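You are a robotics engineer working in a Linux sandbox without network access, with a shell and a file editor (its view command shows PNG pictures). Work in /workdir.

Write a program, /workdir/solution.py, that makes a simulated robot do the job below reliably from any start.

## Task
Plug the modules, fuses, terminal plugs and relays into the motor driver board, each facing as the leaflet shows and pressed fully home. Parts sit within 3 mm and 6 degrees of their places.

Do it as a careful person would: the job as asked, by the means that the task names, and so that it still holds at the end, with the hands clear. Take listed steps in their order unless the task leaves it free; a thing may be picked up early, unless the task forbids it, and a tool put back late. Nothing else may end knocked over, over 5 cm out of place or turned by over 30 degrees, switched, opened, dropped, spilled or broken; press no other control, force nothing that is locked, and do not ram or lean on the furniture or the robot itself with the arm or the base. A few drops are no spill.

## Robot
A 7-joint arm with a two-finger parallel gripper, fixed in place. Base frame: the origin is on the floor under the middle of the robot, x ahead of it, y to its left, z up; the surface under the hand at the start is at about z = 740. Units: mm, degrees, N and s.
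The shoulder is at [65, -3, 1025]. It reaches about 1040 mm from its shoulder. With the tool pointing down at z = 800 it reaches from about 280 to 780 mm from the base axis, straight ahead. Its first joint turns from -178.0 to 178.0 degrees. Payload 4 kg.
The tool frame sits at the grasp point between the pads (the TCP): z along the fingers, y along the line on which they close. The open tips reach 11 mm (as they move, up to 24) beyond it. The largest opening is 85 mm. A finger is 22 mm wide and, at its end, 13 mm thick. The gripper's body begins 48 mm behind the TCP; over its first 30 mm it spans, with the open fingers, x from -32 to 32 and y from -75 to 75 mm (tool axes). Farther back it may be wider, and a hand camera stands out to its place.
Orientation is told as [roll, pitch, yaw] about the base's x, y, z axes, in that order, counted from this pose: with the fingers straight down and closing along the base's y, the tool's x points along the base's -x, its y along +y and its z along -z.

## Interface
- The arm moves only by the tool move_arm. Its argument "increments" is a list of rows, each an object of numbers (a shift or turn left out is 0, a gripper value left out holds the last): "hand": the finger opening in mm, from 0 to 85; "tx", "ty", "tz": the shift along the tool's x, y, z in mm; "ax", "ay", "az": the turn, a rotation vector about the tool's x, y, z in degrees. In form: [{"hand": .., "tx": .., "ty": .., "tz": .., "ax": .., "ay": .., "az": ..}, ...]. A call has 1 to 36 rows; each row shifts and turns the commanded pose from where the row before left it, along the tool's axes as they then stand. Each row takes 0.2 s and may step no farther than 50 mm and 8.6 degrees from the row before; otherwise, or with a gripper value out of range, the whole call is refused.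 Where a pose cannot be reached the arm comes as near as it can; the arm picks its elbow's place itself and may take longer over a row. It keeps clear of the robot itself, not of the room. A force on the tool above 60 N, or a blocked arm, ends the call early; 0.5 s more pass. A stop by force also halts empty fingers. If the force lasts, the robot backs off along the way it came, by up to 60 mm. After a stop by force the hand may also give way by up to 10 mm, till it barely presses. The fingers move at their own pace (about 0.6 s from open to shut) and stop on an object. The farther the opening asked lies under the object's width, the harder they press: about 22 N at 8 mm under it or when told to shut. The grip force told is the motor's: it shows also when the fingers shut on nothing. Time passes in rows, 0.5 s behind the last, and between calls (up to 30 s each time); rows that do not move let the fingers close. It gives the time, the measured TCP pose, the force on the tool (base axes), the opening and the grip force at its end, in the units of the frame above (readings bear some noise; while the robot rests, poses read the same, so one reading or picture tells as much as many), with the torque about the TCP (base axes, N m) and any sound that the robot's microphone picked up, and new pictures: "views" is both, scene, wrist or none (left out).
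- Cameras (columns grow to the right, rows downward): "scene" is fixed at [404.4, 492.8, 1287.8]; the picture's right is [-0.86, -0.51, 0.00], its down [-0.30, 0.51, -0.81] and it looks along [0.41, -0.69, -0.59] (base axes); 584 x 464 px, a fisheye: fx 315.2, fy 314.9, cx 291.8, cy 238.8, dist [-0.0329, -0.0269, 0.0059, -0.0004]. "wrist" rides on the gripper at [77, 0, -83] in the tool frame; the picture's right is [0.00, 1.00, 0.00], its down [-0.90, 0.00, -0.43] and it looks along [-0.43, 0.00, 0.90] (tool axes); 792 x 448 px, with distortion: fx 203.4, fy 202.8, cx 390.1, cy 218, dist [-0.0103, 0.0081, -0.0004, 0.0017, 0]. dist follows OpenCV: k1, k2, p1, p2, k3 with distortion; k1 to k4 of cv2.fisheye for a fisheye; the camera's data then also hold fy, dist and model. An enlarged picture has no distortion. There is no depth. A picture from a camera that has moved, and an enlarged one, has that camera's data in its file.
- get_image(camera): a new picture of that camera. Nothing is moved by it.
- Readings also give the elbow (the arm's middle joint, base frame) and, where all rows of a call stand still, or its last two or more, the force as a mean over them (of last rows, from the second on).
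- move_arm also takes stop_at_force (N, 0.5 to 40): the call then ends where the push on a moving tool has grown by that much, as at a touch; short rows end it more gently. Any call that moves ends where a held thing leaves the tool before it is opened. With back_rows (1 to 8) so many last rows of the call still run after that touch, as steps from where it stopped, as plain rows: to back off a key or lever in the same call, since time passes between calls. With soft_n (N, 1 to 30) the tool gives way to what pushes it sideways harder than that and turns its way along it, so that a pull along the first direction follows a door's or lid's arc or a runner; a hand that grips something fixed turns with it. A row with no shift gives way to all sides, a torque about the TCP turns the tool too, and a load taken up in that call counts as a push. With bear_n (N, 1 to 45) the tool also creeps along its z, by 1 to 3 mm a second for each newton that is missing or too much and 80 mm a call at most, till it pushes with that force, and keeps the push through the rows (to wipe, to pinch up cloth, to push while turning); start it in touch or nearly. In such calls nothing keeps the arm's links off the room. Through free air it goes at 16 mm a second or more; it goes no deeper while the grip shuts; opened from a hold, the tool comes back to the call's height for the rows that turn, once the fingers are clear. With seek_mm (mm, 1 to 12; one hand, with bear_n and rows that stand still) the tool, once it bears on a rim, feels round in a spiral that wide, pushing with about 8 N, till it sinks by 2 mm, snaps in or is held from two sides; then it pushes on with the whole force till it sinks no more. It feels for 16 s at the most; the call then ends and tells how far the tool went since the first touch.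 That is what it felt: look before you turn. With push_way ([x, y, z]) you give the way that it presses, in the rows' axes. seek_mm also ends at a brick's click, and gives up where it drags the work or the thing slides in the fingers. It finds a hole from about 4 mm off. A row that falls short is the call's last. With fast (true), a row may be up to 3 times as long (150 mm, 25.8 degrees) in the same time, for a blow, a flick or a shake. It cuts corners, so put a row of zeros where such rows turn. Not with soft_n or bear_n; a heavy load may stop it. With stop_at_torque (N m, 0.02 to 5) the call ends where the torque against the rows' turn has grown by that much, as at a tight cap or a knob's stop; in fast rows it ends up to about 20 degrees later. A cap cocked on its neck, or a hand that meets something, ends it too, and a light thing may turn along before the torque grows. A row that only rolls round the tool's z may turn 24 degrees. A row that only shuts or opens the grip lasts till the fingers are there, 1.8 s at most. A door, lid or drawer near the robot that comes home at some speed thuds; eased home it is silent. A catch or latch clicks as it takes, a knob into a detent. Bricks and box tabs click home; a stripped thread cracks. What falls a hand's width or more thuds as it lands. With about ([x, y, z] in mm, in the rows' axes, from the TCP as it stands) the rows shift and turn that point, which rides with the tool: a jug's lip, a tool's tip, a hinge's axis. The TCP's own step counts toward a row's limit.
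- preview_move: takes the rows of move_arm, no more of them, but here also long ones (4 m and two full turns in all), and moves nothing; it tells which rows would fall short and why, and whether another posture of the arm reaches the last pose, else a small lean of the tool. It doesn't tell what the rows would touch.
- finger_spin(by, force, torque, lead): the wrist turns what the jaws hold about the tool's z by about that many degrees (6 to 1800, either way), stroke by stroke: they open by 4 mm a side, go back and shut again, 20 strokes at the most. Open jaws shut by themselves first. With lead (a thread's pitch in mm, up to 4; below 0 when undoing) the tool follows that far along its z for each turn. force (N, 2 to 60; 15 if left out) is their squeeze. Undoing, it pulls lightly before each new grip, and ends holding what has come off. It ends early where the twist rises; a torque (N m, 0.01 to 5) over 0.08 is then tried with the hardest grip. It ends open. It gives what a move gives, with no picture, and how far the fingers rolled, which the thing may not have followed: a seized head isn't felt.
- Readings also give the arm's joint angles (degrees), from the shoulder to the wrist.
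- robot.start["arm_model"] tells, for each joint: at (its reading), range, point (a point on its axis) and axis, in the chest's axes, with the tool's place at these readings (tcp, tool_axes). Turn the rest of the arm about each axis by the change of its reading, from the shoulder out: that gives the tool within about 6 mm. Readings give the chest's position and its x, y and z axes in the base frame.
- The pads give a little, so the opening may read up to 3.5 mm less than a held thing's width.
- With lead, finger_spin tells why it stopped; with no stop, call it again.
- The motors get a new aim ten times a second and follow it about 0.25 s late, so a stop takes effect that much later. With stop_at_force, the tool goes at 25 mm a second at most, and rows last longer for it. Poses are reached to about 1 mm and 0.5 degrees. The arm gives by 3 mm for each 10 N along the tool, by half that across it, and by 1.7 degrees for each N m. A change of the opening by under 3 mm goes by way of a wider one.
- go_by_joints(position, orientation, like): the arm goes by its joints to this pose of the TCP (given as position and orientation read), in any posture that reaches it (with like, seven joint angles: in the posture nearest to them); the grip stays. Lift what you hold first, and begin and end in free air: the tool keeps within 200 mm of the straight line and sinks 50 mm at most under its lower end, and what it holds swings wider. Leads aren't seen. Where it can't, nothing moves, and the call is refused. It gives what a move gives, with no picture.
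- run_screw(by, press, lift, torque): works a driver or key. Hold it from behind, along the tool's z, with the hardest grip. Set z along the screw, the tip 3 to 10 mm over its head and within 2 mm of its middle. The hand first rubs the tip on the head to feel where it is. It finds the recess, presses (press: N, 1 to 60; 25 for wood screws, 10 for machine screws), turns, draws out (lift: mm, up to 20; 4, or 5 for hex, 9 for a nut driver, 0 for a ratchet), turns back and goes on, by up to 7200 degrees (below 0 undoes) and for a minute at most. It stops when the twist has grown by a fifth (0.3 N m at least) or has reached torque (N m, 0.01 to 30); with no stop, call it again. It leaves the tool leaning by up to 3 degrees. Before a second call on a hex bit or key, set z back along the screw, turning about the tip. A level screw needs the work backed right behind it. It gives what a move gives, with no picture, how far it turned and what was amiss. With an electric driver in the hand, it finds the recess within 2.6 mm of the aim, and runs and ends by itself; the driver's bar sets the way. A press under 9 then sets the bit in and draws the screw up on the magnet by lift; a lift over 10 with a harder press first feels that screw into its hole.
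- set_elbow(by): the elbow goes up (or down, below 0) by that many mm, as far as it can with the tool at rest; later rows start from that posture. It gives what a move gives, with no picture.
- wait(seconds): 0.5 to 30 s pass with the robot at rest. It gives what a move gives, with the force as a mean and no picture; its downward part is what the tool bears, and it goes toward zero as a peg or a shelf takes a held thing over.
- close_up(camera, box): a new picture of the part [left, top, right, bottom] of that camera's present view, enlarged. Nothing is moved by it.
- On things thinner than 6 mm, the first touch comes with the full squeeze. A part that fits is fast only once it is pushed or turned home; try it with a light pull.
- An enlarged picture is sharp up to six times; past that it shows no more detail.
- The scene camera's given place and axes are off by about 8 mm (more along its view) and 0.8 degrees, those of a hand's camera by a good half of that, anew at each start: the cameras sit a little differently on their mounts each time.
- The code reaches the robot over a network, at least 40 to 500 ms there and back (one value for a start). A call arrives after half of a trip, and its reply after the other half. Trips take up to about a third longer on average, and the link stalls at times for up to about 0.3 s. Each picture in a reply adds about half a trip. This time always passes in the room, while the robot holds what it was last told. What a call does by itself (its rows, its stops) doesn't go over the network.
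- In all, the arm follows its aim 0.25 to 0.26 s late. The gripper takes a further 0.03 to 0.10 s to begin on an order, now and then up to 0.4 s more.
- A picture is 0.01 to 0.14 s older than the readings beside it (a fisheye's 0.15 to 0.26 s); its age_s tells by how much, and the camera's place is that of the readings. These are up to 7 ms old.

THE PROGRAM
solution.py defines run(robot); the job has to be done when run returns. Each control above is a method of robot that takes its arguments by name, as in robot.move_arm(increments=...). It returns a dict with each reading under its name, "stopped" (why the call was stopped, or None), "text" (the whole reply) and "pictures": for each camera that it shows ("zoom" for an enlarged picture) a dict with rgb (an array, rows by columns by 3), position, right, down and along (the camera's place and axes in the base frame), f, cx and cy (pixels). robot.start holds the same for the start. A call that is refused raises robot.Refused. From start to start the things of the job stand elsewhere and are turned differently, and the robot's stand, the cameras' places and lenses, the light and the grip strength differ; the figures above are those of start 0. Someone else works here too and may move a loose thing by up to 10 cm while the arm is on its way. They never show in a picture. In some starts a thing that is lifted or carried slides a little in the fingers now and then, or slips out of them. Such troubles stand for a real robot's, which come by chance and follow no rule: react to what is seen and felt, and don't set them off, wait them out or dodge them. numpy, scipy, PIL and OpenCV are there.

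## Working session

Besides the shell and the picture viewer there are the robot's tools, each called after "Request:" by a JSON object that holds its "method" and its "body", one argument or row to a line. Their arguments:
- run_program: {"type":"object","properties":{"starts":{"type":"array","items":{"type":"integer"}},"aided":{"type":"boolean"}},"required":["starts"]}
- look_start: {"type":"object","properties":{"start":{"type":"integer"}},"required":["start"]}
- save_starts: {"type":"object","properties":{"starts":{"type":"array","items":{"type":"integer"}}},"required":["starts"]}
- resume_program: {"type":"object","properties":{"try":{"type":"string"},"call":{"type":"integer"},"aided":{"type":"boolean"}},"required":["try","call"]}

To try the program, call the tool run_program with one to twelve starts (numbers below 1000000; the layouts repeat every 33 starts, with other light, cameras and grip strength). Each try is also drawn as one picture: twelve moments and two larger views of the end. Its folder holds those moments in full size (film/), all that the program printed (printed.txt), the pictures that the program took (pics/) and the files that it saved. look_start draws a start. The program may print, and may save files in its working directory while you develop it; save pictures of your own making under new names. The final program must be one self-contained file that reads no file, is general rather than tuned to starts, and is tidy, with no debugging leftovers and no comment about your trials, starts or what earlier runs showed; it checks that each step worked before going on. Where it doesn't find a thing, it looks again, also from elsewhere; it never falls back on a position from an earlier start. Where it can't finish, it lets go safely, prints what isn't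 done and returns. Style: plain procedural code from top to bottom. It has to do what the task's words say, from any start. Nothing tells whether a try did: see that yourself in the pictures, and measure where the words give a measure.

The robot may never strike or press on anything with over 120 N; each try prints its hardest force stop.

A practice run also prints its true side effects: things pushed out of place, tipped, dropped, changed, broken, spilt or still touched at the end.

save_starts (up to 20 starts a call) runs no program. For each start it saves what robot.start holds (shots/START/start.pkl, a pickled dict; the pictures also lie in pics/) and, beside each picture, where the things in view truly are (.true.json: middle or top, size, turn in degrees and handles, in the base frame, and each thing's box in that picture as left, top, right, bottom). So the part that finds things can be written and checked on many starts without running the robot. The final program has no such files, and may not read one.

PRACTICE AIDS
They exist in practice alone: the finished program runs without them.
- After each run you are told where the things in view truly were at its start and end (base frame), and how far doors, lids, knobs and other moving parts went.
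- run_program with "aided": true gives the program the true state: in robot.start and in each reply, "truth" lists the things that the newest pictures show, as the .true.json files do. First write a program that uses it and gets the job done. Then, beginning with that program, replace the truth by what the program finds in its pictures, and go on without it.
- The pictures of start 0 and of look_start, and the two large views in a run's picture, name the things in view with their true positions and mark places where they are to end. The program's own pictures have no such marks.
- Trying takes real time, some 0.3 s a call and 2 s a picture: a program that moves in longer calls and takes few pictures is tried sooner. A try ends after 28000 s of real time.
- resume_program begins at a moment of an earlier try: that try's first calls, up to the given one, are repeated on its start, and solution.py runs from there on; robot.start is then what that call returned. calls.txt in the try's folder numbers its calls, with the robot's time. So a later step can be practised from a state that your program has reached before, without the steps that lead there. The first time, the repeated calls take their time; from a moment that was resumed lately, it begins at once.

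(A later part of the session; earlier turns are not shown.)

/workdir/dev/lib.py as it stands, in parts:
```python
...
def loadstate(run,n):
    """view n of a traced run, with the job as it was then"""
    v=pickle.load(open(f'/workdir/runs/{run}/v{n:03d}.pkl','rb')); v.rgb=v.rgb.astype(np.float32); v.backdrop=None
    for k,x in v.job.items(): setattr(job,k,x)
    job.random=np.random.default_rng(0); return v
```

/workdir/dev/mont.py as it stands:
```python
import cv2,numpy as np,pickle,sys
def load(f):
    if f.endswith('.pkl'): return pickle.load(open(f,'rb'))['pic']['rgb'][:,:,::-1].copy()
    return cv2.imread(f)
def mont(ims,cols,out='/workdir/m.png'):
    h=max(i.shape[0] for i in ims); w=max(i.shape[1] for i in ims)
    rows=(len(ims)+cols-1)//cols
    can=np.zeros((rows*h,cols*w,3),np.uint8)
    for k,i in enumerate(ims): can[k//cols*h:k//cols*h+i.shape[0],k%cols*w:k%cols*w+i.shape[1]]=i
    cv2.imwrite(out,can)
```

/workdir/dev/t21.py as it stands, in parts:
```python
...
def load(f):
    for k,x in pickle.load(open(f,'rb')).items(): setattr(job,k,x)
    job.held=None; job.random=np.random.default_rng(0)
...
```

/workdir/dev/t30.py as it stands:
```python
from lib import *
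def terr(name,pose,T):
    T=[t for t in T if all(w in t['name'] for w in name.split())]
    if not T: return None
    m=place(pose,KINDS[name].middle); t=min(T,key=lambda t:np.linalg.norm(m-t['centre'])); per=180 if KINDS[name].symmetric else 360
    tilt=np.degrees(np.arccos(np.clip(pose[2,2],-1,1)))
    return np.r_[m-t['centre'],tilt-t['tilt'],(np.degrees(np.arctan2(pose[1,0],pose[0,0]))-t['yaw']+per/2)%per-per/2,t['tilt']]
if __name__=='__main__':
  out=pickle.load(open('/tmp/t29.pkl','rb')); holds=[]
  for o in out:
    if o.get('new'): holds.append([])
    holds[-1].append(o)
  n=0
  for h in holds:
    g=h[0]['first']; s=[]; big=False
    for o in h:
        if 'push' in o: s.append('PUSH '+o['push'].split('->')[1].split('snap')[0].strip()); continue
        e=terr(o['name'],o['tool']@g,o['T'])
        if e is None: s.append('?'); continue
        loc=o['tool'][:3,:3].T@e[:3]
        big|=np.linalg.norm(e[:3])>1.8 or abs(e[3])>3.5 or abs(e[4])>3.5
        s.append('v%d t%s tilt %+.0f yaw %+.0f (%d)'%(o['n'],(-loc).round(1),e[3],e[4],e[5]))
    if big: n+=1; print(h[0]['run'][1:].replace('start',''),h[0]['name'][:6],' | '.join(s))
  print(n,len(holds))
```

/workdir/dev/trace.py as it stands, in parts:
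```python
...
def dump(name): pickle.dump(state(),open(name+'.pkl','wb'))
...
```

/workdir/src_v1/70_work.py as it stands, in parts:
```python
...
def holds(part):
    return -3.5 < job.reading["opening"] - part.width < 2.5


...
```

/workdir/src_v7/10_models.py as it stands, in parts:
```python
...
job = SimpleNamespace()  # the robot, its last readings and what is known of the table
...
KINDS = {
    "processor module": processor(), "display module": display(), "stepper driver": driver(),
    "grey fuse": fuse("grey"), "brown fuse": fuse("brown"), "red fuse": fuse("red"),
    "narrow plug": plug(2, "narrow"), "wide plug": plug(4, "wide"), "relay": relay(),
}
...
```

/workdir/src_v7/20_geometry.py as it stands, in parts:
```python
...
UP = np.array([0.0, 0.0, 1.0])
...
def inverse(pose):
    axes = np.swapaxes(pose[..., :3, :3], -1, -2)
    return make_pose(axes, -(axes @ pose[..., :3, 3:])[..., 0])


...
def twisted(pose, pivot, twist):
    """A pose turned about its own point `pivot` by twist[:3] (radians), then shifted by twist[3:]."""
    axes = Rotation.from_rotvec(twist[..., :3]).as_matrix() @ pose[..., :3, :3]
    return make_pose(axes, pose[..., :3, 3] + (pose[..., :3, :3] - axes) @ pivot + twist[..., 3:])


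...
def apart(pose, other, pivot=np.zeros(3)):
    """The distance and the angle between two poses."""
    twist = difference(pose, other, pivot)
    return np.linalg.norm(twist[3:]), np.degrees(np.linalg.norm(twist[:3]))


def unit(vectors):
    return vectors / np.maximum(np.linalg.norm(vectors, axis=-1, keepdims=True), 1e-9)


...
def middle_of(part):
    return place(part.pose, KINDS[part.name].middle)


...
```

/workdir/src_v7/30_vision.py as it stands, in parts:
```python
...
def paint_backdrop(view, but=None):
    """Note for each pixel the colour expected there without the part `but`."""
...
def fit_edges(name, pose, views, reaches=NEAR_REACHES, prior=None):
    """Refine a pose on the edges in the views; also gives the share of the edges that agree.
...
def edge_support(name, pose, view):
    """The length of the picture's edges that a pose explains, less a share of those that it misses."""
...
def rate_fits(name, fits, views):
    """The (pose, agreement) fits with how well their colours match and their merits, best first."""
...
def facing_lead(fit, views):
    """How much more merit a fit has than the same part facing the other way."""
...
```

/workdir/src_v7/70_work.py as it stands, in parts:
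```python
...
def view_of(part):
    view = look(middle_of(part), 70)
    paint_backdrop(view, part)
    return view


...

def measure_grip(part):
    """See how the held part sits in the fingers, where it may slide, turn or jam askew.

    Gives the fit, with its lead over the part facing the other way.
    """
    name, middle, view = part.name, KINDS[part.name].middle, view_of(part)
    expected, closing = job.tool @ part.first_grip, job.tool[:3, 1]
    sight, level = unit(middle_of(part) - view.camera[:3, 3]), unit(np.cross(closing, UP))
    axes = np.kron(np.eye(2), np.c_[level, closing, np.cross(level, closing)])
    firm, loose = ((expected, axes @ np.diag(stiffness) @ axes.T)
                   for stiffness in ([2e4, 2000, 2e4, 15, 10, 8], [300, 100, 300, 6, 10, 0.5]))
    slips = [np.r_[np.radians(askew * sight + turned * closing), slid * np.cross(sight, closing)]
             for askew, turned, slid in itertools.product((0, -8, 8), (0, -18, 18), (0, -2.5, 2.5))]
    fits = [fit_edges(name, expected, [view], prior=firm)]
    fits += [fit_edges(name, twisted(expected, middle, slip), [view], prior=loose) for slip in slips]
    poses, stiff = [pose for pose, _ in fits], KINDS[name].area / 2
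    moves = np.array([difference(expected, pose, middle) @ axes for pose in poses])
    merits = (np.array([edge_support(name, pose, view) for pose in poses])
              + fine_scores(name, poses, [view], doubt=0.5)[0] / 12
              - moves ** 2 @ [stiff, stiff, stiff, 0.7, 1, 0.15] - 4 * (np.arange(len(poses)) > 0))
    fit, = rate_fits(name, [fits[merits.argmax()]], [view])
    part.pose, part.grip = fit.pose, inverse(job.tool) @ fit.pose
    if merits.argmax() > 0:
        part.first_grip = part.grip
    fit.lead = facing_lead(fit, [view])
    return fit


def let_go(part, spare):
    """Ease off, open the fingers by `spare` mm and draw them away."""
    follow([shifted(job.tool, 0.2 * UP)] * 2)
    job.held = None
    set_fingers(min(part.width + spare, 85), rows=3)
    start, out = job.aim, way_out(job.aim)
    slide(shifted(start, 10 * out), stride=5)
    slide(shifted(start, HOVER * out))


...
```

```bash
cd /workdir/dev; cat > t32.py <<'E'
import pickle,numpy as np,itertools,sys
from lib import KINDS
R=pickle.load(open('/tmp/t31_0.pkl','rb'))+pickle.load(open('/tmp/t31_1.pkl','rb'))
def E(r,e):
    e=np.array(e,float).reshape(-1,6).copy()
    if r['name']=='display module': e[:,4]=(e[:,4]+90)%180-90
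    if r['xup']>0.7 : e[:,4]=0
    up=e[:,5]<30
    e[~up,4]*=0  # yaw only when upright
    return np.c_[np.hypot(e[:,0],e[:,1]),abs(e[:,2]),abs(e[:,3]),abs(e[:,4])]
for r in R:
    if r['err'].dtype==object: r['bad']=True; continue
    r['E']=E(r,r['err']); r['E0']=E(r,r['err0'])[0]
    r['L']=np.minimum(np.maximum(r['E'][:,0]-.7,0)**2+.5*np.maximum(r['E'][:,1]-.7,0)**2+(np.maximum(r['E'][:,2]-1,0)/3)**2+(np.maximum(r['E'][:,3]-1,0)/3)**2,6)
R=[r for r in R if 'bad' not in r]
def choose(r,pen,w=(1,1,1,.7,1,.15),fw=12,s2=None):
    s=KINDS[r['name']].area/2
    m=r['sup']+r['fine']/fw-r['moves']**2@(np.array(w)*[s,s,s,1,1,1])-np.array([pen.get(f,1e9) for f in r['fam']])
    return m.argmax()
def ev(pen,penp=None,**k):
    L=np.array([r['L'][choose(r,(penp or pen) if r['pushed'] else pen,**k)] for r in R]); P=np.array([r['pushed'] for r in R])
    return 'mean %.3f >1: %d >3: %d | pushed n=%d mean %.2f'%(L[~P].mean(),(L[~P]>1).sum(),(L[~P]>3).sum(),P.sum(),L[P].mean())
if __name__=='__main__':
    print(len(R),'oracle',np.mean([r['L'].min() for r in R]))
    print('firm',ev({'firm':0}))
    for f in ['loose','a','b','c']:
        for p in (0,2,4,8): print(f,p,ev({'firm':0,f:p}))
    for f in 'abc':
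        for p,q in itertools.product((2,4),(8,12,16,24)): print(f,p,'loose',q,ev({'firm':0,f:p,'loose':q}))
E
python3 t32.py
```

```text
771 oracle 0.04364025374765129
firm mean 0.108 >1: 18 >3: 5 | pushed n=26 mean 2.22
loose 0 mean 0.365 >1: 80 >3: 21 | pushed n=26 mean 2.23
loose 2 mean 0.360 >1: 80 >3: 21 | pushed n=26 mean 2.23
loose 4 mean 0.347 >1: 77 >3: 21 | pushed n=26 mean 2.22
loose 8 mean 0.302 >1: 68 >3: 19 | pushed n=26 mean 2.22
a 0 mean 0.085 >1: 12 >3: 2 | pushed n=26 mean 1.88
a 2 mean 0.084 >1: 12 >3: 2 | pushed n=26 mean 1.88
a 4 mean 0.082 >1: 12 >3: 2 | pushed n=26 mean 1.87
a 8 mean 0.078 >1: 12 >3: 2 | pushed n=26 mean 1.81
b 0 mean 0.080 >1: 12 >3: 2 | pushed n=26 mean 1.84
b 2 mean 0.080 >1: 12 >3: 2 | pushed n=26 mean 1.84
b 4 mean 0.079 >1: 12 >3: 2 | pushed n=26 mean 1.83
b 8 mean 0.079 >1: 13 >3: 2 | pushed n=26 mean 1.82
c 0 mean 0.053 >1: 4 >3: 0 | pushed n=26 mean 1.73
c 2 mean 0.054 >1: 4 >3: 0 | pushed n=26 mean 1.73
c 4 mean 0.054 >1: 4 >3: 0 | pushed n=26 mean 1.73
c 8 mean 0.058 >1: 5 >3: 1 | pushed n=26 mean 1.71
a 2 loose 8 mean 0.239 >1: 47 >3: 16 | pushed n=26 mean 2.11
a 2 loose 12 mean 0.167 >1: 32 >3: 11 | pushed n=26 mean 1.88
a 2 loose 16 mean 0.122 >1: 20 >3: 6 | pushed n=26 mean 1.88
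a 2 loose 24 mean 0.089 >1: 13 >3: 2 | pushed n=26 mean 1.88
a 4 loose 8 mean 0.258 >1: 53 >3: 17 | pushed n=26 mean 2.17
a 4 loose 12 mean 0.195 >1: 40 >3: 13 | pushed n=26 mean 2.04
a 4 loose 16 mean 0.131 >1: 24 >3: 7 | pushed n=26 mean 1.87
a 4 loose 24 mean 0.087 >1: 13 >3: 2 | pushed n=26 mean 1.87
b 2 loose 8 mean 0.246 >1: 52 >3: 16 | pushed n=26 mean 2.06
b 2 loose 12 mean 0.180 >1: 36 >3: 12 | pushed n=26 mean 2.10
b 2 loose 16 mean 0.122 >1: 22 >3: 6 | pushed n=26 mean 2.00
b 2 loose 24 mean 0.093 >1: 14 >3: 3 | pushed n=26 mean 1.84
b 4 loose 8 mean 0.256 >1: 54 >3: 16 | pushed n=26 mean 2.14
b 4 loose 12 mean 0.192 >1: 40 >3: 12 | pushed n=26 mean 2.10
b 4 loose 16 mean 0.142 >1: 28 >3: 8 | pushed n=26 mean 2.00
b 4 loose 24 mean 0.092 >1: 14 >3: 3 | pushed n=26 mean 1.83
c 2 loose 8 mean 0.228 >1: 48 >3: 15 | pushed n=26 mean 2.13
c 2 loose 12 mean 0.155 >1: 33 >3: 9 | pushed n=26 mean 2.05
c 2 loose 16 mean 0.107 >1: 19 >3: 4 | pushed n=26 mean 1.74
c 2 loose 24 mean 0.061 >1: 6 >3: 0 | pushed n=26 mean 1.73
c 4 loose 8 mean 0.241 >1: 50 >3: 15 | pushed n=26 mean 2.08
c 4 loose 12 mean 0.178 >1: 38 >3: 10 | pushed n=26 mean 2.05
c 4 loose 16 mean 0.131 >1: 25 >3: 7 | pushed n=26 mean 1.94
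c 4 loose 24 mean 0.067 >1: 8 >3: 0 | pushed n=26 mean 1.72
```

```bash
cd /workdir/dev; cat > t33.py <<'E'
from t32 import *
np.set_printoptions(precision=1,suppress=True,linewidth=200)
for r in R:
    if r['pushed'] or r['L'][choose(r,{'firm':0,'c':2})]>0.7:
        s=KINDS[r['name']].area/2
        m=r['sup']+r['fine']/12-r['moves']**2@(np.array([s,s,s,.7,1,.15]))
        o=[]
        for f in ('firm','c','loose'):
            i=np.flatnonzero(r['fam']==f); i=i[m[i].argmax()]
            o.append('%s m%+.0f ag%.2f %s'%(f[0],m[i]-m[0],r['agree'][i],r['E'][i]))
        print(r['run'][1:].replace('start',''),r['n'],r['name'][:6],'P' if r['pushed'] else ' ','E0',r['E0'],' | '.join(o),'best %.1f'%r['L'].min())
E
python3 t33.py
```

```text
25_11 98 grey f   E0 [1.8 1.  0.7 2. ] f m+0 ag0.49 [1.8 0.7 0.7 2. ] | c m+11 ag0.56 [1.7 0.6 0.2 1.6] | l m+22 ag0.52 [1.8 0.6 4.3 2.5] best 0.9
25_17 103 wide p P E0 [ 0.7  4.5 13.8  0.3] f m+0 ag0.53 [ 0.7  4.5 13.8  0.2] | c m+25 ag0.77 [ 0.4  3.4 13.5  0.8] | l m+19 ag0.64 [ 0.3  2.5 10.3  1.9] best 0.1
25_17 104 wide p P E0 [ 0.5  4.1 15.3  0.2] f m+0 ag0.73 [ 0.1  3.8 15.6  0.2] | c m+0 ag0.71 [ 0.5  3.2 15.3  0.1] | l m-1 ag0.74 [ 0.1  2.7 18.   0.2] best 0.0
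25_17 105 wide p P E0 [ 1.4  5.  15.5  0.8] f m+0 ag0.40 [ 1.2  5.  15.5  0.9] | c m+18 ag0.63 [ 0.6  3.8 15.4  1.9] | l m+18 ag0.68 [ 0.9  2.7 17.2  1.3] best 0.2
25_17 106 wide p P E0 [ 0.9  6.3 20.3  0.9] f m+0 ag0.63 [ 0.9  6.3 20.3  1. ] | c m+13 ag0.82 [ 0.3  5.  20.2  1.4] | l m+18 ag0.89 [ 0.7  3.8 22.3  0. ] best 6.0
28_1 114 relay P E0 [1.2 4.1 2.1 0. ] f m+0 ag0.38 [1.5 2.9 1.  0. ] | c m+57 ag0.60 [0.9 1.7 2.  0. ] | l m+72 ag0.64 [0.9 1.4 3.8 0.4] best 0.7
28_1 115 relay P E0 [1.5 3.9 2.1 0. ] f m+0 ag0.31 [1.4 4.1 2.  0. ] | c m+100 ag0.64 [1.  0.8 2.4 0.1] | l m+112 ag0.66 [1.3 1.  4.9 0.1] best 0.3
28_1 116 relay P E0 [1.5 4.2 0.1 0.4] f m+0 ag0.27 [1.3 4.8 0.2 0.4] | c m+90 ag0.56 [1.6 1.2 0.3 0.3] | l m+111 ag0.71 [1.4 1.  2.5 0.9] best 0.3
29_12 106 red fu P E0 [ 3.1  0.8 14.7  1.5] f m+0 ag0.72 [ 2.8  1.6 14.6  1.5] | c m+8 ag0.76 [ 2.7  1.7 14.6  1.8] | l m+11 ag0.82 [ 3.   1.9 13.1  0.5] best 6.0
29_12 107 red fu P E0 [ 4.6  3.3 33.1  0. ] f m+0 ag0.72 [ 4.9  2.4 33.1  0. ] | c m+8 ag0.90 [ 4.8  2.2 33.2  0. ] | l m+8 ag0.67 [ 4.6  2.2 35.8  0. ] best 6.0
29_7 133 relay P E0 [0.5 0.3 0.1 0.4] f m+0 ag0.44 [0.3 0.5 0.  0.4] | c m+8 ag0.49 [0.3 0.  0.1 1.6] | l m+7 ag0.46 [0.1 0.2 0.3 2.1] best 0.0
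29_7 134 relay P E0 [0.6 0.5 0.4 0.3] f m+0 ag0.41 [0.5 0.4 0.3 0.3] | c m+34 ag0.56 [0.3 0.9 0.4 0.6] | l m+27 ag0.55 [0.2 0.8 0.4 0.9] best 0.0
29_7 135 relay P E0 [0.1 0.3 0.7 0.4] f m+0 ag0.46 [0.3 0.1 0.5 0.4] | c m+21 ag0.58 [0.6 0.5 0.5 0.4] | l m+18 ag0.56 [0.4 0.3 0.5 0.9] best 0.0
30_17 31 wide p   E0 [0.9 3.1 0.5 0.1] f m+0 ag0.60 [0.7 2.9 0.5 0.3] | c m+24 ag0.83 [0.3 1.9 0.7 0.7] | l m+30 ag0.93 [0.5 1.4 1.1 0.4] best 0.1
31_13 84 brown    E0 [1.9 0.1 1.6 0. ] f m+0 ag0.89 [1.6 0.5 1.5 0. ] | c m-4 ag0.84 [1.5 0.3 1.5 0. ] | l m+4 ag0.95 [1.7 0.6 1.1 0. ] best 0.7
31_14 66 steppe P E0 [0.3 0.2 1.3 0.1] f m+0 ag0.76 [0.5 0.3 0.  0.1] | c m+0 ag0.76 [0.5 0.6 0.7 0.1] | l m-1 ag0.75 [0.5 0.5 0.2 0.1] best 0.0
31_14 101 wide p   E0 [1.3 1.7 0.3 0.6] f m+0 ag0.73 [1.8 1.3 0.1 0.8] | c m+0 ag0.78 [1.7 0.9 0.2 0.9] | l m+7 ag0.79 [1.4 0.6 0.1 0.8] best 0.4
34_38 66 grey f   E0 [1.7 0.2 1.8 2.1] f m+0 ag0.60 [1.6 0.2 1.7 2.1] | c m+19 ag0.77 [1.6 0.3 0.9 1.6] | l m+22 ag0.83 [1.5 0.3 3.  1.3] best 0.7
34_44 144 relay   E0 [0.3 4.1 0.4 0.1] f m+0 ag0.37 [0.9 3.4 1.1 0.1] | c m+7 ag0.45 [0.8 2.6 0.8 1.4] | l m+29 ag0.61 [0.5 2.4 3.7 0.7] best 0.0
25_11 131 wide p P E0 [0.1 0.  0.4 0.2] f m+0 ag0.75 [0.4 0.1 0.8 0.2] | c m+11 ag0.99 [0.5 0.1 0.4 0.7] | l m+10 ag0.73 [0.5 0.3 1.7 0.9] best 0.0
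25_11 141 wide p P E0 [0.7 0.6 4.  0.1] f m+0 ag0.54 [0.5 0.  4.  0.1] | c m+4 ag0.59 [0.3 0.  4.  0.6] | l m+15 ag0.87 [0.5 0.2 5.  1.9] best 0.0
25_11 142 wide p P E0 [0.5 0.1 4.6 0.2] f m+0 ag0.42 [0.2 0.8 4.5 0.3] | c m+13 ag0.56 [0.1 0.8 4.5 0.7] | l m+20 ag0.89 [0.5 1.  6.6 2. ] best 0.2
25_11 159 relay P E0 [0.3 0.1 0.4 0.5] f m+0 ag0.41 [0.  0.3 0.8 0.5] | c m+22 ag0.59 [0.5 0.2 0.6 0.6] | l m+8 ag0.54 [0.  0.4 1.1 0.8] best 0.0
25_11 160 relay P E0 [0.6 0.5 0.5 0.5] f m+0 ag0.48 [0.8 0.8 0.1 0.5] | c m+18 ag0.54 [1.1 0.3 0.3 0.7] | l m+2 ag0.49 [0.7 0.8 0.3 0.7] best 0.0
25_11 161 relay P E0 [0.5 0.7 0.5 0.5] f m+0 ag0.38 [0.3 1.3 0.  0.5] | c m+49 ag0.59 [0.7 0.8 0.1 0.7] | l m+23 ag0.55 [0.2 1.6 2.  2.1] best 0.0
25_11 162 relay P E0 [0.5 0.1 0.5 0.3] f m+0 ag0.44 [0.5 0.6 0.2 0.3] | c m+23 ag0.52 [1.  0.1 0.1 0.2] | l m+4 ag0.50 [0.5 0.8 2.5 0.1] best 0.0
25_11 163 relay P E0 [0.4 0.9 0.4 0.1] f m+0 ag0.42 [0.5 1.1 0.2 0.1] | c m+18 ag0.56 [0.4 0.6 0.  0.1] | l m+19 ag0.43 [0.4 1.1 0.4 0.1] best 0.0
25_11 164 relay P E0 [0.9 0.1 0.5 0.3] f m+0 ag0.50 [0.5 0.5 0.3 0.3] | c m+7 ag0.53 [0.5 0.8 0.4 0.3] | l m-0 ag0.59 [0.4 2.  5.7 0.9] best 0.0
25_11 165 relay P E0 [0.8 0.6 0.5 0.2] f m+0 ag0.40 [0.6 1.  0.2 0.3] | c m+18 ag0.59 [0.3 0.3 0.1 0.5] | l m+31 ag0.64 [1.  2.5 6.7 0.3] best 0.0
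25_19 90 brown    E0 [1.8 2.6 2.1 2.9] f m+0 ag0.36 [1.7 2.5 2.  2.9] | c m+14 ag0.51 [1.7 0.3 0.2 3. ] | l m+24 ag0.64 [1.7 0.3 7.8 2.8] best 1.0
28_16 101 grey f   E0 [1.3 1.  2.4 3.2] f m+0 ag0.56 [1.1 0.6 2.2 3.2] | c m-0 ag0.57 [1.2 0.3 1.1 3.2] | l m+11 ag0.71 [1.1 0.2 0.8 2.6] best 0.4
28_3 72 grey f   E0 [1.5 0.1 0.4 2.1] f m+0 ag0.66 [1.5 0.3 0.8 2.1] | c m-4 ag0.66 [1.6 0.8 0.5 1.9] | l m+8 ag0.77 [1.4 0.7 2.7 2. ] best 0.6
29_6 139 brown  P E0 [0.3 0.1 4.4 1.2] f m+0 ag0.73 [0.3 0.2 4.1 1.2] | c m+6 ag0.76 [0.4 0.3 4.4 1. ] | l m+11 ag0.83 [0.3 0.3 1.2 0.9] best 0.0
29_8 119 relay P E0 [0.4 0.1 0.6 0.6] f m+0 ag0.47 [0.3 0.  0.4 0.6] | c m+43 ag0.59 [0.5 0.5 0.3 0.1] | l m+29 ag0.56 [0.4 0.2 0.3 0.5] best 0.0
30_17 39 wide p P E0 [0.3 1.1 6.1 0.1] f m+0 ag0.64 [0.4 1.3 5.9 0.2] | c m+7 ag0.70 [0.3 1.2 6.2 1.1] | l m+9 ag0.88 [ 0.2  2.  19.4  2. ] best 0.9
34_69 66 grey f   E0 [0.3 0.9 0.3 3.8] f m+0 ag0.54 [0.3 0.5 0.3 3.8] | c m+11 ag0.68 [0.2 0.4 0.9 3.7] | l m+13 ag0.72 [0.4 0.4 3.  3. ] best 0.3
```

```bash
cd /workdir/dev; cat > t34.py <<'E'
from t32 import *
for fw in (6,12,24,1e9):
  for w in [(1,1,1,.7,1,.15),(0,0,0,0,0,0),(3,3,3,2,2,.15),(1,1,1,.15,1,.15)]:
    print(fw,w,ev({'firm':0,'c':2},w=w,fw=fw),'|| c only',ev({'c':0},w=w,fw=fw))
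print([len(np.flatnonzero(r['fam']=='c')) for r in R[:60]])
E
python3 t34.py; cd ..; cat dev/trace.py | head -120
```

```text
6 (1, 1, 1, 0.7, 1, 0.15) mean 0.053 >1: 4 >3: 0 | pushed n=26 mean 1.73 || c only mean 0.055 >1: 5 >3: 0 | pushed n=26 mean 1.73
6 (0, 0, 0, 0, 0, 0) mean 0.054 >1: 4 >3: 0 | pushed n=26 mean 1.73 || c only mean 0.055 >1: 5 >3: 0 | pushed n=26 mean 1.73
6 (3, 3, 3, 2, 2, 0.15) mean 0.053 >1: 4 >3: 0 | pushed n=26 mean 1.73 || c only mean 0.055 >1: 5 >3: 0 | pushed n=26 mean 1.73
6 (1, 1, 1, 0.15, 1, 0.15) mean 0.053 >1: 4 >3: 0 | pushed n=26 mean 1.73 || c only mean 0.055 >1: 5 >3: 0 | pushed n=26 mean 1.73
12 (1, 1, 1, 0.7, 1, 0.15) mean 0.054 >1: 4 >3: 0 | pushed n=26 mean 1.73 || c only mean 0.055 >1: 5 >3: 0 | pushed n=26 mean 1.73
12 (0, 0, 0, 0, 0, 0) mean 0.054 >1: 4 >3: 0 | pushed n=26 mean 1.73 || c only mean 0.055 >1: 5 >3: 0 | pushed n=26 mean 1.73
12 (3, 3, 3, 2, 2, 0.15) mean 0.053 >1: 4 >3: 0 | pushed n=26 mean 1.73 || c only mean 0.054 >1: 5 >3: 0 | pushed n=26 mean 1.73
12 (1, 1, 1, 0.15, 1, 0.15) mean 0.054 >1: 4 >3: 0 | pushed n=26 mean 1.73 || c only mean 0.055 >1: 5 >3: 0 | pushed n=26 mean 1.73
24 (1, 1, 1, 0.7, 1, 0.15) mean 0.054 >1: 4 >3: 0 | pushed n=26 mean 1.73 || c only mean 0.055 >1: 5 >3: 0 | pushed n=26 mean 1.73
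24 (0, 0, 0, 0, 0, 0) mean 0.055 >1: 4 >3: 0 | pushed n=26 mean 1.73 || c only mean 0.055 >1: 5 >3: 0 | pushed n=26 mean 1.73
24 (3, 3, 3, 2, 2, 0.15) mean 0.054 >1: 4 >3: 0 | pushed n=26 mean 1.73 || c only mean 0.054 >1: 5 >3: 0 | pushed n=26 mean 1.73
24 (1, 1, 1, 0.15, 1, 0.15) mean 0.054 >1: 4 >3: 0 | pushed n=26 mean 1.73 || c only mean 0.055 >1: 5 >3: 0 | pushed n=26 mean 1.73
1000000000.0 (1, 1, 1, 0.7, 1, 0.15) mean 0.054 >1: 4 >3: 0 | pushed n=26 mean 1.75 || c only mean 0.055 >1: 5 >3: 0 | pushed n=26 mean 1.75
1000000000.0 (0, 0, 0, 0, 0, 0) mean 0.055 >1: 4 >3: 0 | pushed n=26 mean 1.75 || c only mean 0.055 >1: 5 >3: 0 | pushed n=26 mean 1.75
1000000000.0 (3, 3, 3, 2, 2, 0.15) mean 0.054 >1: 4 >3: 0 | pushed n=26 mean 1.76 || c only mean 0.055 >1: 5 >3: 0 | pushed n=26 mean 1.76
1000000000.0 (1, 1, 1, 0.15, 1, 0.15) mean 0.054 >1: 4 >3: 0 | pushed n=26 mean 1.75 || c only mean 0.055 >1: 5 >3: 0 | pushed n=26 mean 1.75
[7, 6, 3, 5, 7, 6, 8, 8, 2, 3, 4, 3, 5, 7, 4, 4, 2, 4, 1, 4, 4, 6, 9, 8, 8, 7, 4, 5, 7, 6, 6, 8, 3, 4, 3, 3, 9, 9, 6, 7, 4, 7, 3, 6, 2, 2, 4, 3, 3, 5, 4, 5, 5, 3, 4, 6, 4, 3, 3, 4]


import pickle, time, traceback, copy
np.set_printoptions(precision=2,suppress=True,linewidth=200)
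DEV=SimpleNamespace(n=0,depth=0,last=None,calls=0,pics=0,steps=None,truth=None,t0=time.time(),limit=3300)
def LOG(*a):
    with open('log.txt','a') as f: print('%6.1f'%job.reading['time'],' '*DEV.depth,*a,file=f)
def state():
    return {k:v for k,v in vars(job).items() if k not in('robot','reading','random')}|{'reading':{k:v for k,v in job.reading.items() if k not in('pictures','arm_model','truth')}}
def savev(name,view):
    v=SimpleNamespace(**{k:x for k,x in vars(view).items() if k not in('backdrop','blockers','rgb')}); v.rgb=view.rgb.round().clip(0,255).astype(np.uint8); v.job=state(); v.truth=DEV.truth
    pickle.dump(v,open(name+'.pkl','wb'))
def dump(name): pickle.dump(state(),open(name+'.pkl','wb'))
def desc(p): return '%s %s tilt %.0f yaw %.0f'%(p.name,middle_of(p).round(1),np.degrees(np.arccos(np.clip(p.pose[2,2],-1,1))),np.degrees(np.arctan2(p.pose[1,0],p.pose[0,0])))
def terr(p):
    if not DEV.truth: return ''
    T=DEV.truth['things'] if isinstance(DEV.truth,dict) else DEV.truth
    T=[t for t in T if all(w in t['name'] for w in p.name.split())]
    if not T: return ' T?'
    m=middle_of(p); t=min(T,key=lambda t:np.linalg.norm(m-t['centre']))
    return ' TRUE d%s tilt %+.0f yaw %+.0f'%((m-t['centre']).round(1),np.degrees(np.arccos(np.clip(p.pose[2,2],-1,1)))-t['tilt'],(np.degrees(np.arctan2(p.pose[1,0],p.pose[0,0]))-t['yaw']+(90 if KINDS[p.name].symmetric else 180))%(180 if KINDS[p.name].symmetric else 360)-(90 if KINDS[p.name].symmetric else 180))
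class Spy:
    def __init__(s,r): s.r=r
    def __getattr__(s,k): return getattr(s.r,k)
    def close_up(s,**k):
        if time.time()-DEV.t0>DEV.limit: raise RuntimeError('dev time limit')
        r=s.r.close_up(**k); DEV.truth=r.get('truth'); return r
def wrap(name,before=None,after=None):
    f=globals()[name]
    def g(*a,**k):
        if before: 
            t=before(*a,**k)
            if t is not None: LOG(name,t)
        DEV.depth+=1
        try: r=f(*a,**k)
        except Setback as e:
            DEV.depth-=1
            if not getattr(e,'logged',0): LOG(name,'SETBACK',e,('short %d'%DEV.short) if name=='travel' else ''); e.logged=1
            raise
        DEV.depth-=1
        if after:
            t=after(r,*a,**k)
            if t is not None: LOG(name,'->',t)
        return r
    globals()[name]=g
def _look(r,*a,**k):
    DEV.n+=1; r.n=DEV.n; savev('v%03d'%DEV.n,r); DEV.last=r
wrap('look',None,_look)
def _note(r,reply):
    st=str(reply.get('stopped') or ''); h=reply.get('heard')
    if (h and h!='snap') or (st and 'as much as was asked' not in st): return 'HEARD %s STOPPED %s F %s open %s'%(h,st[:90],reply['ft_force'],reply['opening'])
wrap('note',None,_note)
def _fe(r,*a,**k): DEV.fe=r
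wrap('fit_edges',None,_fe)
def _rf(r,*a): DEV.rf=getattr(DEV,'rf',[])[-3:]+[r]
wrap('rate_fits',None,_rf)
def _fl(r,*a): DEV.fl=r
wrap('facing_lead',None,_fl)
wrap('calibrate',None,lambda r,*a:'%s board %s'%(r,job.board[:3,3]))
wrap('set_up',None,lambda r:dump('job') or 'table %.2f leaflet %s'%(job.table,job.leaflet[:3,3]))
wrap('search_pose',None,lambda r,n,v,*a:'%s v%s agree %.2f match %.2f lead %.0f merit %.0f'%(desc(r),[x.n for x in v],r.agreement,r.match,r.lead,r.merit))
wrap('inspect',None,lambda r,p:'FOUND '+desc(job.loose[-1])+' lead %.0f'%job.loose[-1].lead+terr(job.loose[-1]) if r else 'NOTHING at %s'%p.round())
wrap('follow_up',None,lambda r,*a:'missing %s'%dict(missing()))
wrap('search_for',lambda *a:a); wrap('survey',lambda *a:a)
wrap('fill',lambda s,n:'=== %s'%s[0],lambda r,s,n:None if r else 'FAILED')
def _plan(b,p,*a):
    DEV.calls+=1; dump('plan%02d'%DEV.calls)
    if b is None: return '#%d NONE '%DEV.calls+desc(p)
    if b.action=='push': return '#%d %s cost %.1f PUSH %s L%d lean %.0f up %s'%(DEV.calls,desc(p),b.cost,b.way,b.length,lean_of(b.tool),b.tool[2,:3])
    return '#%d %s cost %.1f %s w%.0f o%.0f lean %.0f/%.0f tried %d'%(DEV.calls,desc(p),b.cost,'' if b.action=='plug' else 'ASIDE',b.width,b.opening,lean_of(b.tool),lean_of(inverse(p.pose)@b.tool),len(p.tried))
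wrap('plan_grip',None,_plan); wrap('plan_push',None,_plan); wrap('pushed',None,lambda r,p,w,l:None if isinstance(l,int) else 'length %.1f expect %s yaw %.0f'%(l,place(r,KINDS[p.name].middle),np.degrees(np.arctan2(r[1,0],r[0,0]))))
wrap('shift_seen',None,lambda r,p:'%s v%d agree %.2f'%(r,DEV.n,DEV.fe[1]))
wrap('edge_to',None,lambda r,g,*a:'err %s Fz %.1f'%((job.tool[:3,3]-g[:3,3]).round(1),job.reading['ft_force'][2]))
def _mg0(p): DEV.g=p.first_grip
def _mg(r,p):
    m=KINDS[p.name].middle; d=difference(DEV.g,p.grip,m); return '%s v%d agree %.2f match %.1f lead %.0f r%s t%s open %.1f %s'%(p.name,DEV.n,r.agreement,r.match,r.lead,np.degrees(d[:3]).round(0),d[3:].round(1),job.reading['opening'],'' if p.first_grip is DEV.g else 'SLID')+terr(p)
wrap('measure_grip',_mg0,_mg)
_pushes=pushes
def pushes(*a):
    DEV.steps=[]
    for h,f in _pushes(*a):
        DEV.steps.append('%.1f:%.0f'%(h,f)); yield h,f
wrap('push_in',None,lambda r,home,*a:'%s snap %s off %s | %s'%(r,job.snapped,(job.tool-home)[:3,3].round(1),' '.join(DEV.steps)))
def _fs(r,*a): DEV.short=getattr(DEV,'short',0)+r
wrap('falls_short',None,_fs)
def _tr0(*a): DEV.short=0
def _tr(r,*a):
    j=np.array(job.reading['joint angles'])
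    if abs(j[4])>80 or abs(j[2])>60 or abs(j[6])>170 or DEV.short: return 'JOINTS %s model %s previews refused %d'%(j.round(),posture(job.tool[None])[0][0].round(),DEV.short)
wrap('unwind',lambda:'UNWIND %s'%job.reading['joint angles'],lambda r:'%s %s'%(job.reading['joint angles'],job.reading['stopped']))
wrap('travel',_tr0,_tr); wrap('pick'); wrap('plug_in',None,lambda r,*a:None if r else 'FALSE'); wrap('put_aside',None,lambda r,p:desc(p))
def _lh0(p,v): DEV.rf=[]; DEV.fl=np.nan
def _lh(r,p,v):
    f=DEV.rf[0][0]; return '%s %s v%s agree %.2f match %.1f lead %.0f d %s ang %.1f'%('ok' if r else 'DOUBT',p.name,[x.n for x in v],f.agreement,f.match,DEV.fl,(f.pose-p.pose)[:3,3].round(1),apart(f.pose,p.pose)[1])
wrap('looks_home',_lh0,_lh)
def _ph0(p): DEV.steps=[]
wrap('press_home',_ph0,lambda r,p:'%s %s snap %s | %s'%(r,p.name,job.snapped,' '.join(DEV.steps))); wrap('get_free',lambda:''); wrap('make_sure',None,lambda r,p:r); wrap('review',lambda:'')
_run=run
def run(robot):
    t0=time.process_time(); DEV.t0=time.time()
    try: _run(Spy(robot))
    except Exception: LOG(traceback.format_exc()); print('CRASH')
    LOG('END cpu %.0f pics %d todo %s'%(time.process_time()-t0,DEV.n,[s[0] for s in job.todo])); dump('end')
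```

```bash
cd /workdir; cat dev/ed.py; python3 - <<'E'
import sys,re; sys.path.insert(0,'/workdir/dev')
s=open('src/70_work.py').read()
a=s.index('def measure_grip'); b=s.index('def let_go')
new='''def measure_grip(part):
    """See how the held part sits in the fingers, where it may slide or jam askew.

    Gives the fit, with its lead over the part facing the other way.
    """
    name, middle, view = part.name, KINDS[part.name].middle, view_of(part)
    expected, closing = job.tool @ part.first_grip, job.tool[:3, 1]
    sight, level = unit(middle_of(part) - view.camera[:3, 3]), unit(np.cross(closing, UP))
    axes = np.kron(np.eye(2), np.c_[level, closing, np.cross(level, closing)])
    prior = expected, axes @ np.diag([1500, 1e4, 1500, 3, 10, 1.5]) @ axes.T
    slips = [np.r_[np.radians(askew) * sight, slid * np.cross(sight, closing)]
             for askew, slid in itertools.product((0, -7, 7), (0, -2.5, 2.5, -5, 5))]
    fits = [fit_edges(name, twisted(expected, middle, slip), [view], prior=prior) for slip in slips]
    merits = [edge_support(name, pose, view) - 0.3 * apart(expected, pose, middle)[0] ** 2
              for pose, _ in fits]
    fit, = rate_fits(name, [fits[np.argmax(merits)]], [view])
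    part.pose, part.grip = fit.pose, inverse(job.tool) @ fit.pose
    if apart(expected, fit.pose, middle)[0] > 1.5:
        part.first_grip = part.grip
    fit.lead = facing_lead(fit, [view])
    return fit


'''
open('src/70_work.py','w').write(s[:a]+new+s[b:])
E
cat > dev/t35.py <<'E'
from t30 import *
import lib
out=pickle.load(open('/tmp/t29.pkl','rb')); holds=[]
for o in out:
    if o.get('new'): holds.append([])
    holds[-1].append(o)
res=[]; k=int(sys.argv[1]); G=measure_grip.__globals__
G['facing_lead']=lambda *a:0
for hi,h in enumerate(holds):
    if hi%2!=k: continue
    g=h[0]['first']; pushed_=False
    for o in h:
        if 'push' in o: pushed_=True; continue
        v=loadstate(o['run'],o['n']); part=job.held; paint_backdrop(v,part); name=part.name
        G['view_of']=lambda p:v
        if terr(name,job.tool@g,o['T']) is None: continue
        part.first_grip=g; f=measure_grip(part); g=part.first_grip
        res.append(dict(run=o['run'],n=o['n'],name=name,pushed=pushed_,agree=f.agreement,err=terr(name,f.pose,o['T']),err0=o['err0'],xup=abs(f.pose[2,0])))
pickle.dump(res,open('/tmp/t35_%d.pkl'%k,'wb'))
E
cd dev; export OMP_NUM_THREADS=1; (nohup python3 t35.py 0 >/tmp/o0 2>&1 &) ; (nohup python3 t35.py 1 >/tmp/o1 2>&1 &); sleep 20; cat /tmp/o0 /tmp/o1; cat lib.py | head -30
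```

```text
def sub(f,a,b,n=1):
    f='/workdir/'+f; s=open(f).read(); assert s.count(a)==n,(f,a,s.count(a)); open(f,'w').write(s.replace(a,b))
def cut(f,a,b,new):
    f='/workdir/'+f; s=open(f).read(); i=s.index(a); j=s.index(b,i) if b else len(s); open(f,'w').write(s[:i]+new+s[j:])
import glob,sys,json,pickle,time
sys.path.insert(0,'/workdir/dev')
for _f in sorted(glob.glob('/workdir/src/*.py')):
    exec(compile(open(_f).read(),_f,'exec'),globals())
from mont import mont
np.set_printoptions(precision=2,suppress=True,linewidth=200)
def truth(s): return json.load(open(f'/workdir/shots/{s}/pics/000_scene.true.json'))['things']
def overlay(view,name,pose,up=2,size=None,col=(255,255,0),im=None):
    kind=KINDS[name]; pts,_,_=edge_points(kind.boxes,0.25)
    o=place(inverse(pose),view.camera[:3,3]); d=pts-o
    ok=np.concatenate([(1-np.minimum(cast(kind.boxes,o,q)[0],1))*np.linalg.norm(q,axis=1)<.15 for q in np.array_split(d,len(d)//2000+1)])
    if im is None: im=cv2.resize((255*(np.clip(view.rgb[:,:,::-1],0,255)/255.)**.7).astype(np.uint8),None,fx=up,fy=up,interpolation=cv2.INTER_CUBIC)
    q=((project(view,place(pose,pts[ok]))+.5)*up-.5).round().astype(int); k=(q>=0).all(1)&(q<im.shape[1::-1]).all(1); im[q[k,1],q[k,0]]=col
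    if size:
        m=(q.min(0)+q.max(0))//2; im=cv2.getRectSubPix(im,size,(float(m[0]),float(m[1])))
    return im
def loadv(f,cal=True):
    v=pickle.load(open(f,'rb')); v.rgb=v.rgb.astype(np.float32); v.backdrop=None
    if cal: v.camera=mounted(v.told,job.mount_error)
    return v
def loadjob(d):
    for k,v in pickle.load(open(d+'/job.pkl','rb')).items(): setattr(job,k,v)
    job.random=np.random.default_rng(0); job.shoulder=np.array([60.,0,1025]); job.loose=[]; job.fitted=[]; job.held=None; job.toppled=Counter(); job.reading={'opening':85,'joint angles':[0,30,0,90,0,60,0]}
def kname(n): return next(k for k in KINDS if all(w in n for w in k.split()))
def bgr(v): return np.clip(v.rgb[:,:,::-1],0,255).astype(np.uint8).copy()
def loadstate(run,n):
    """view n of a traced run, with the job as it was then"""
    v=pickle.load(open(f'/workdir/runs/{run}/v{n:03d}.pkl','rb')); v.rgb=v.rgb.astype(np.float32); v.backdrop=None
    for k,x in v.job.items(): setattr(job,k,x)
    job.random=np.random.default_rng(0); return v
```

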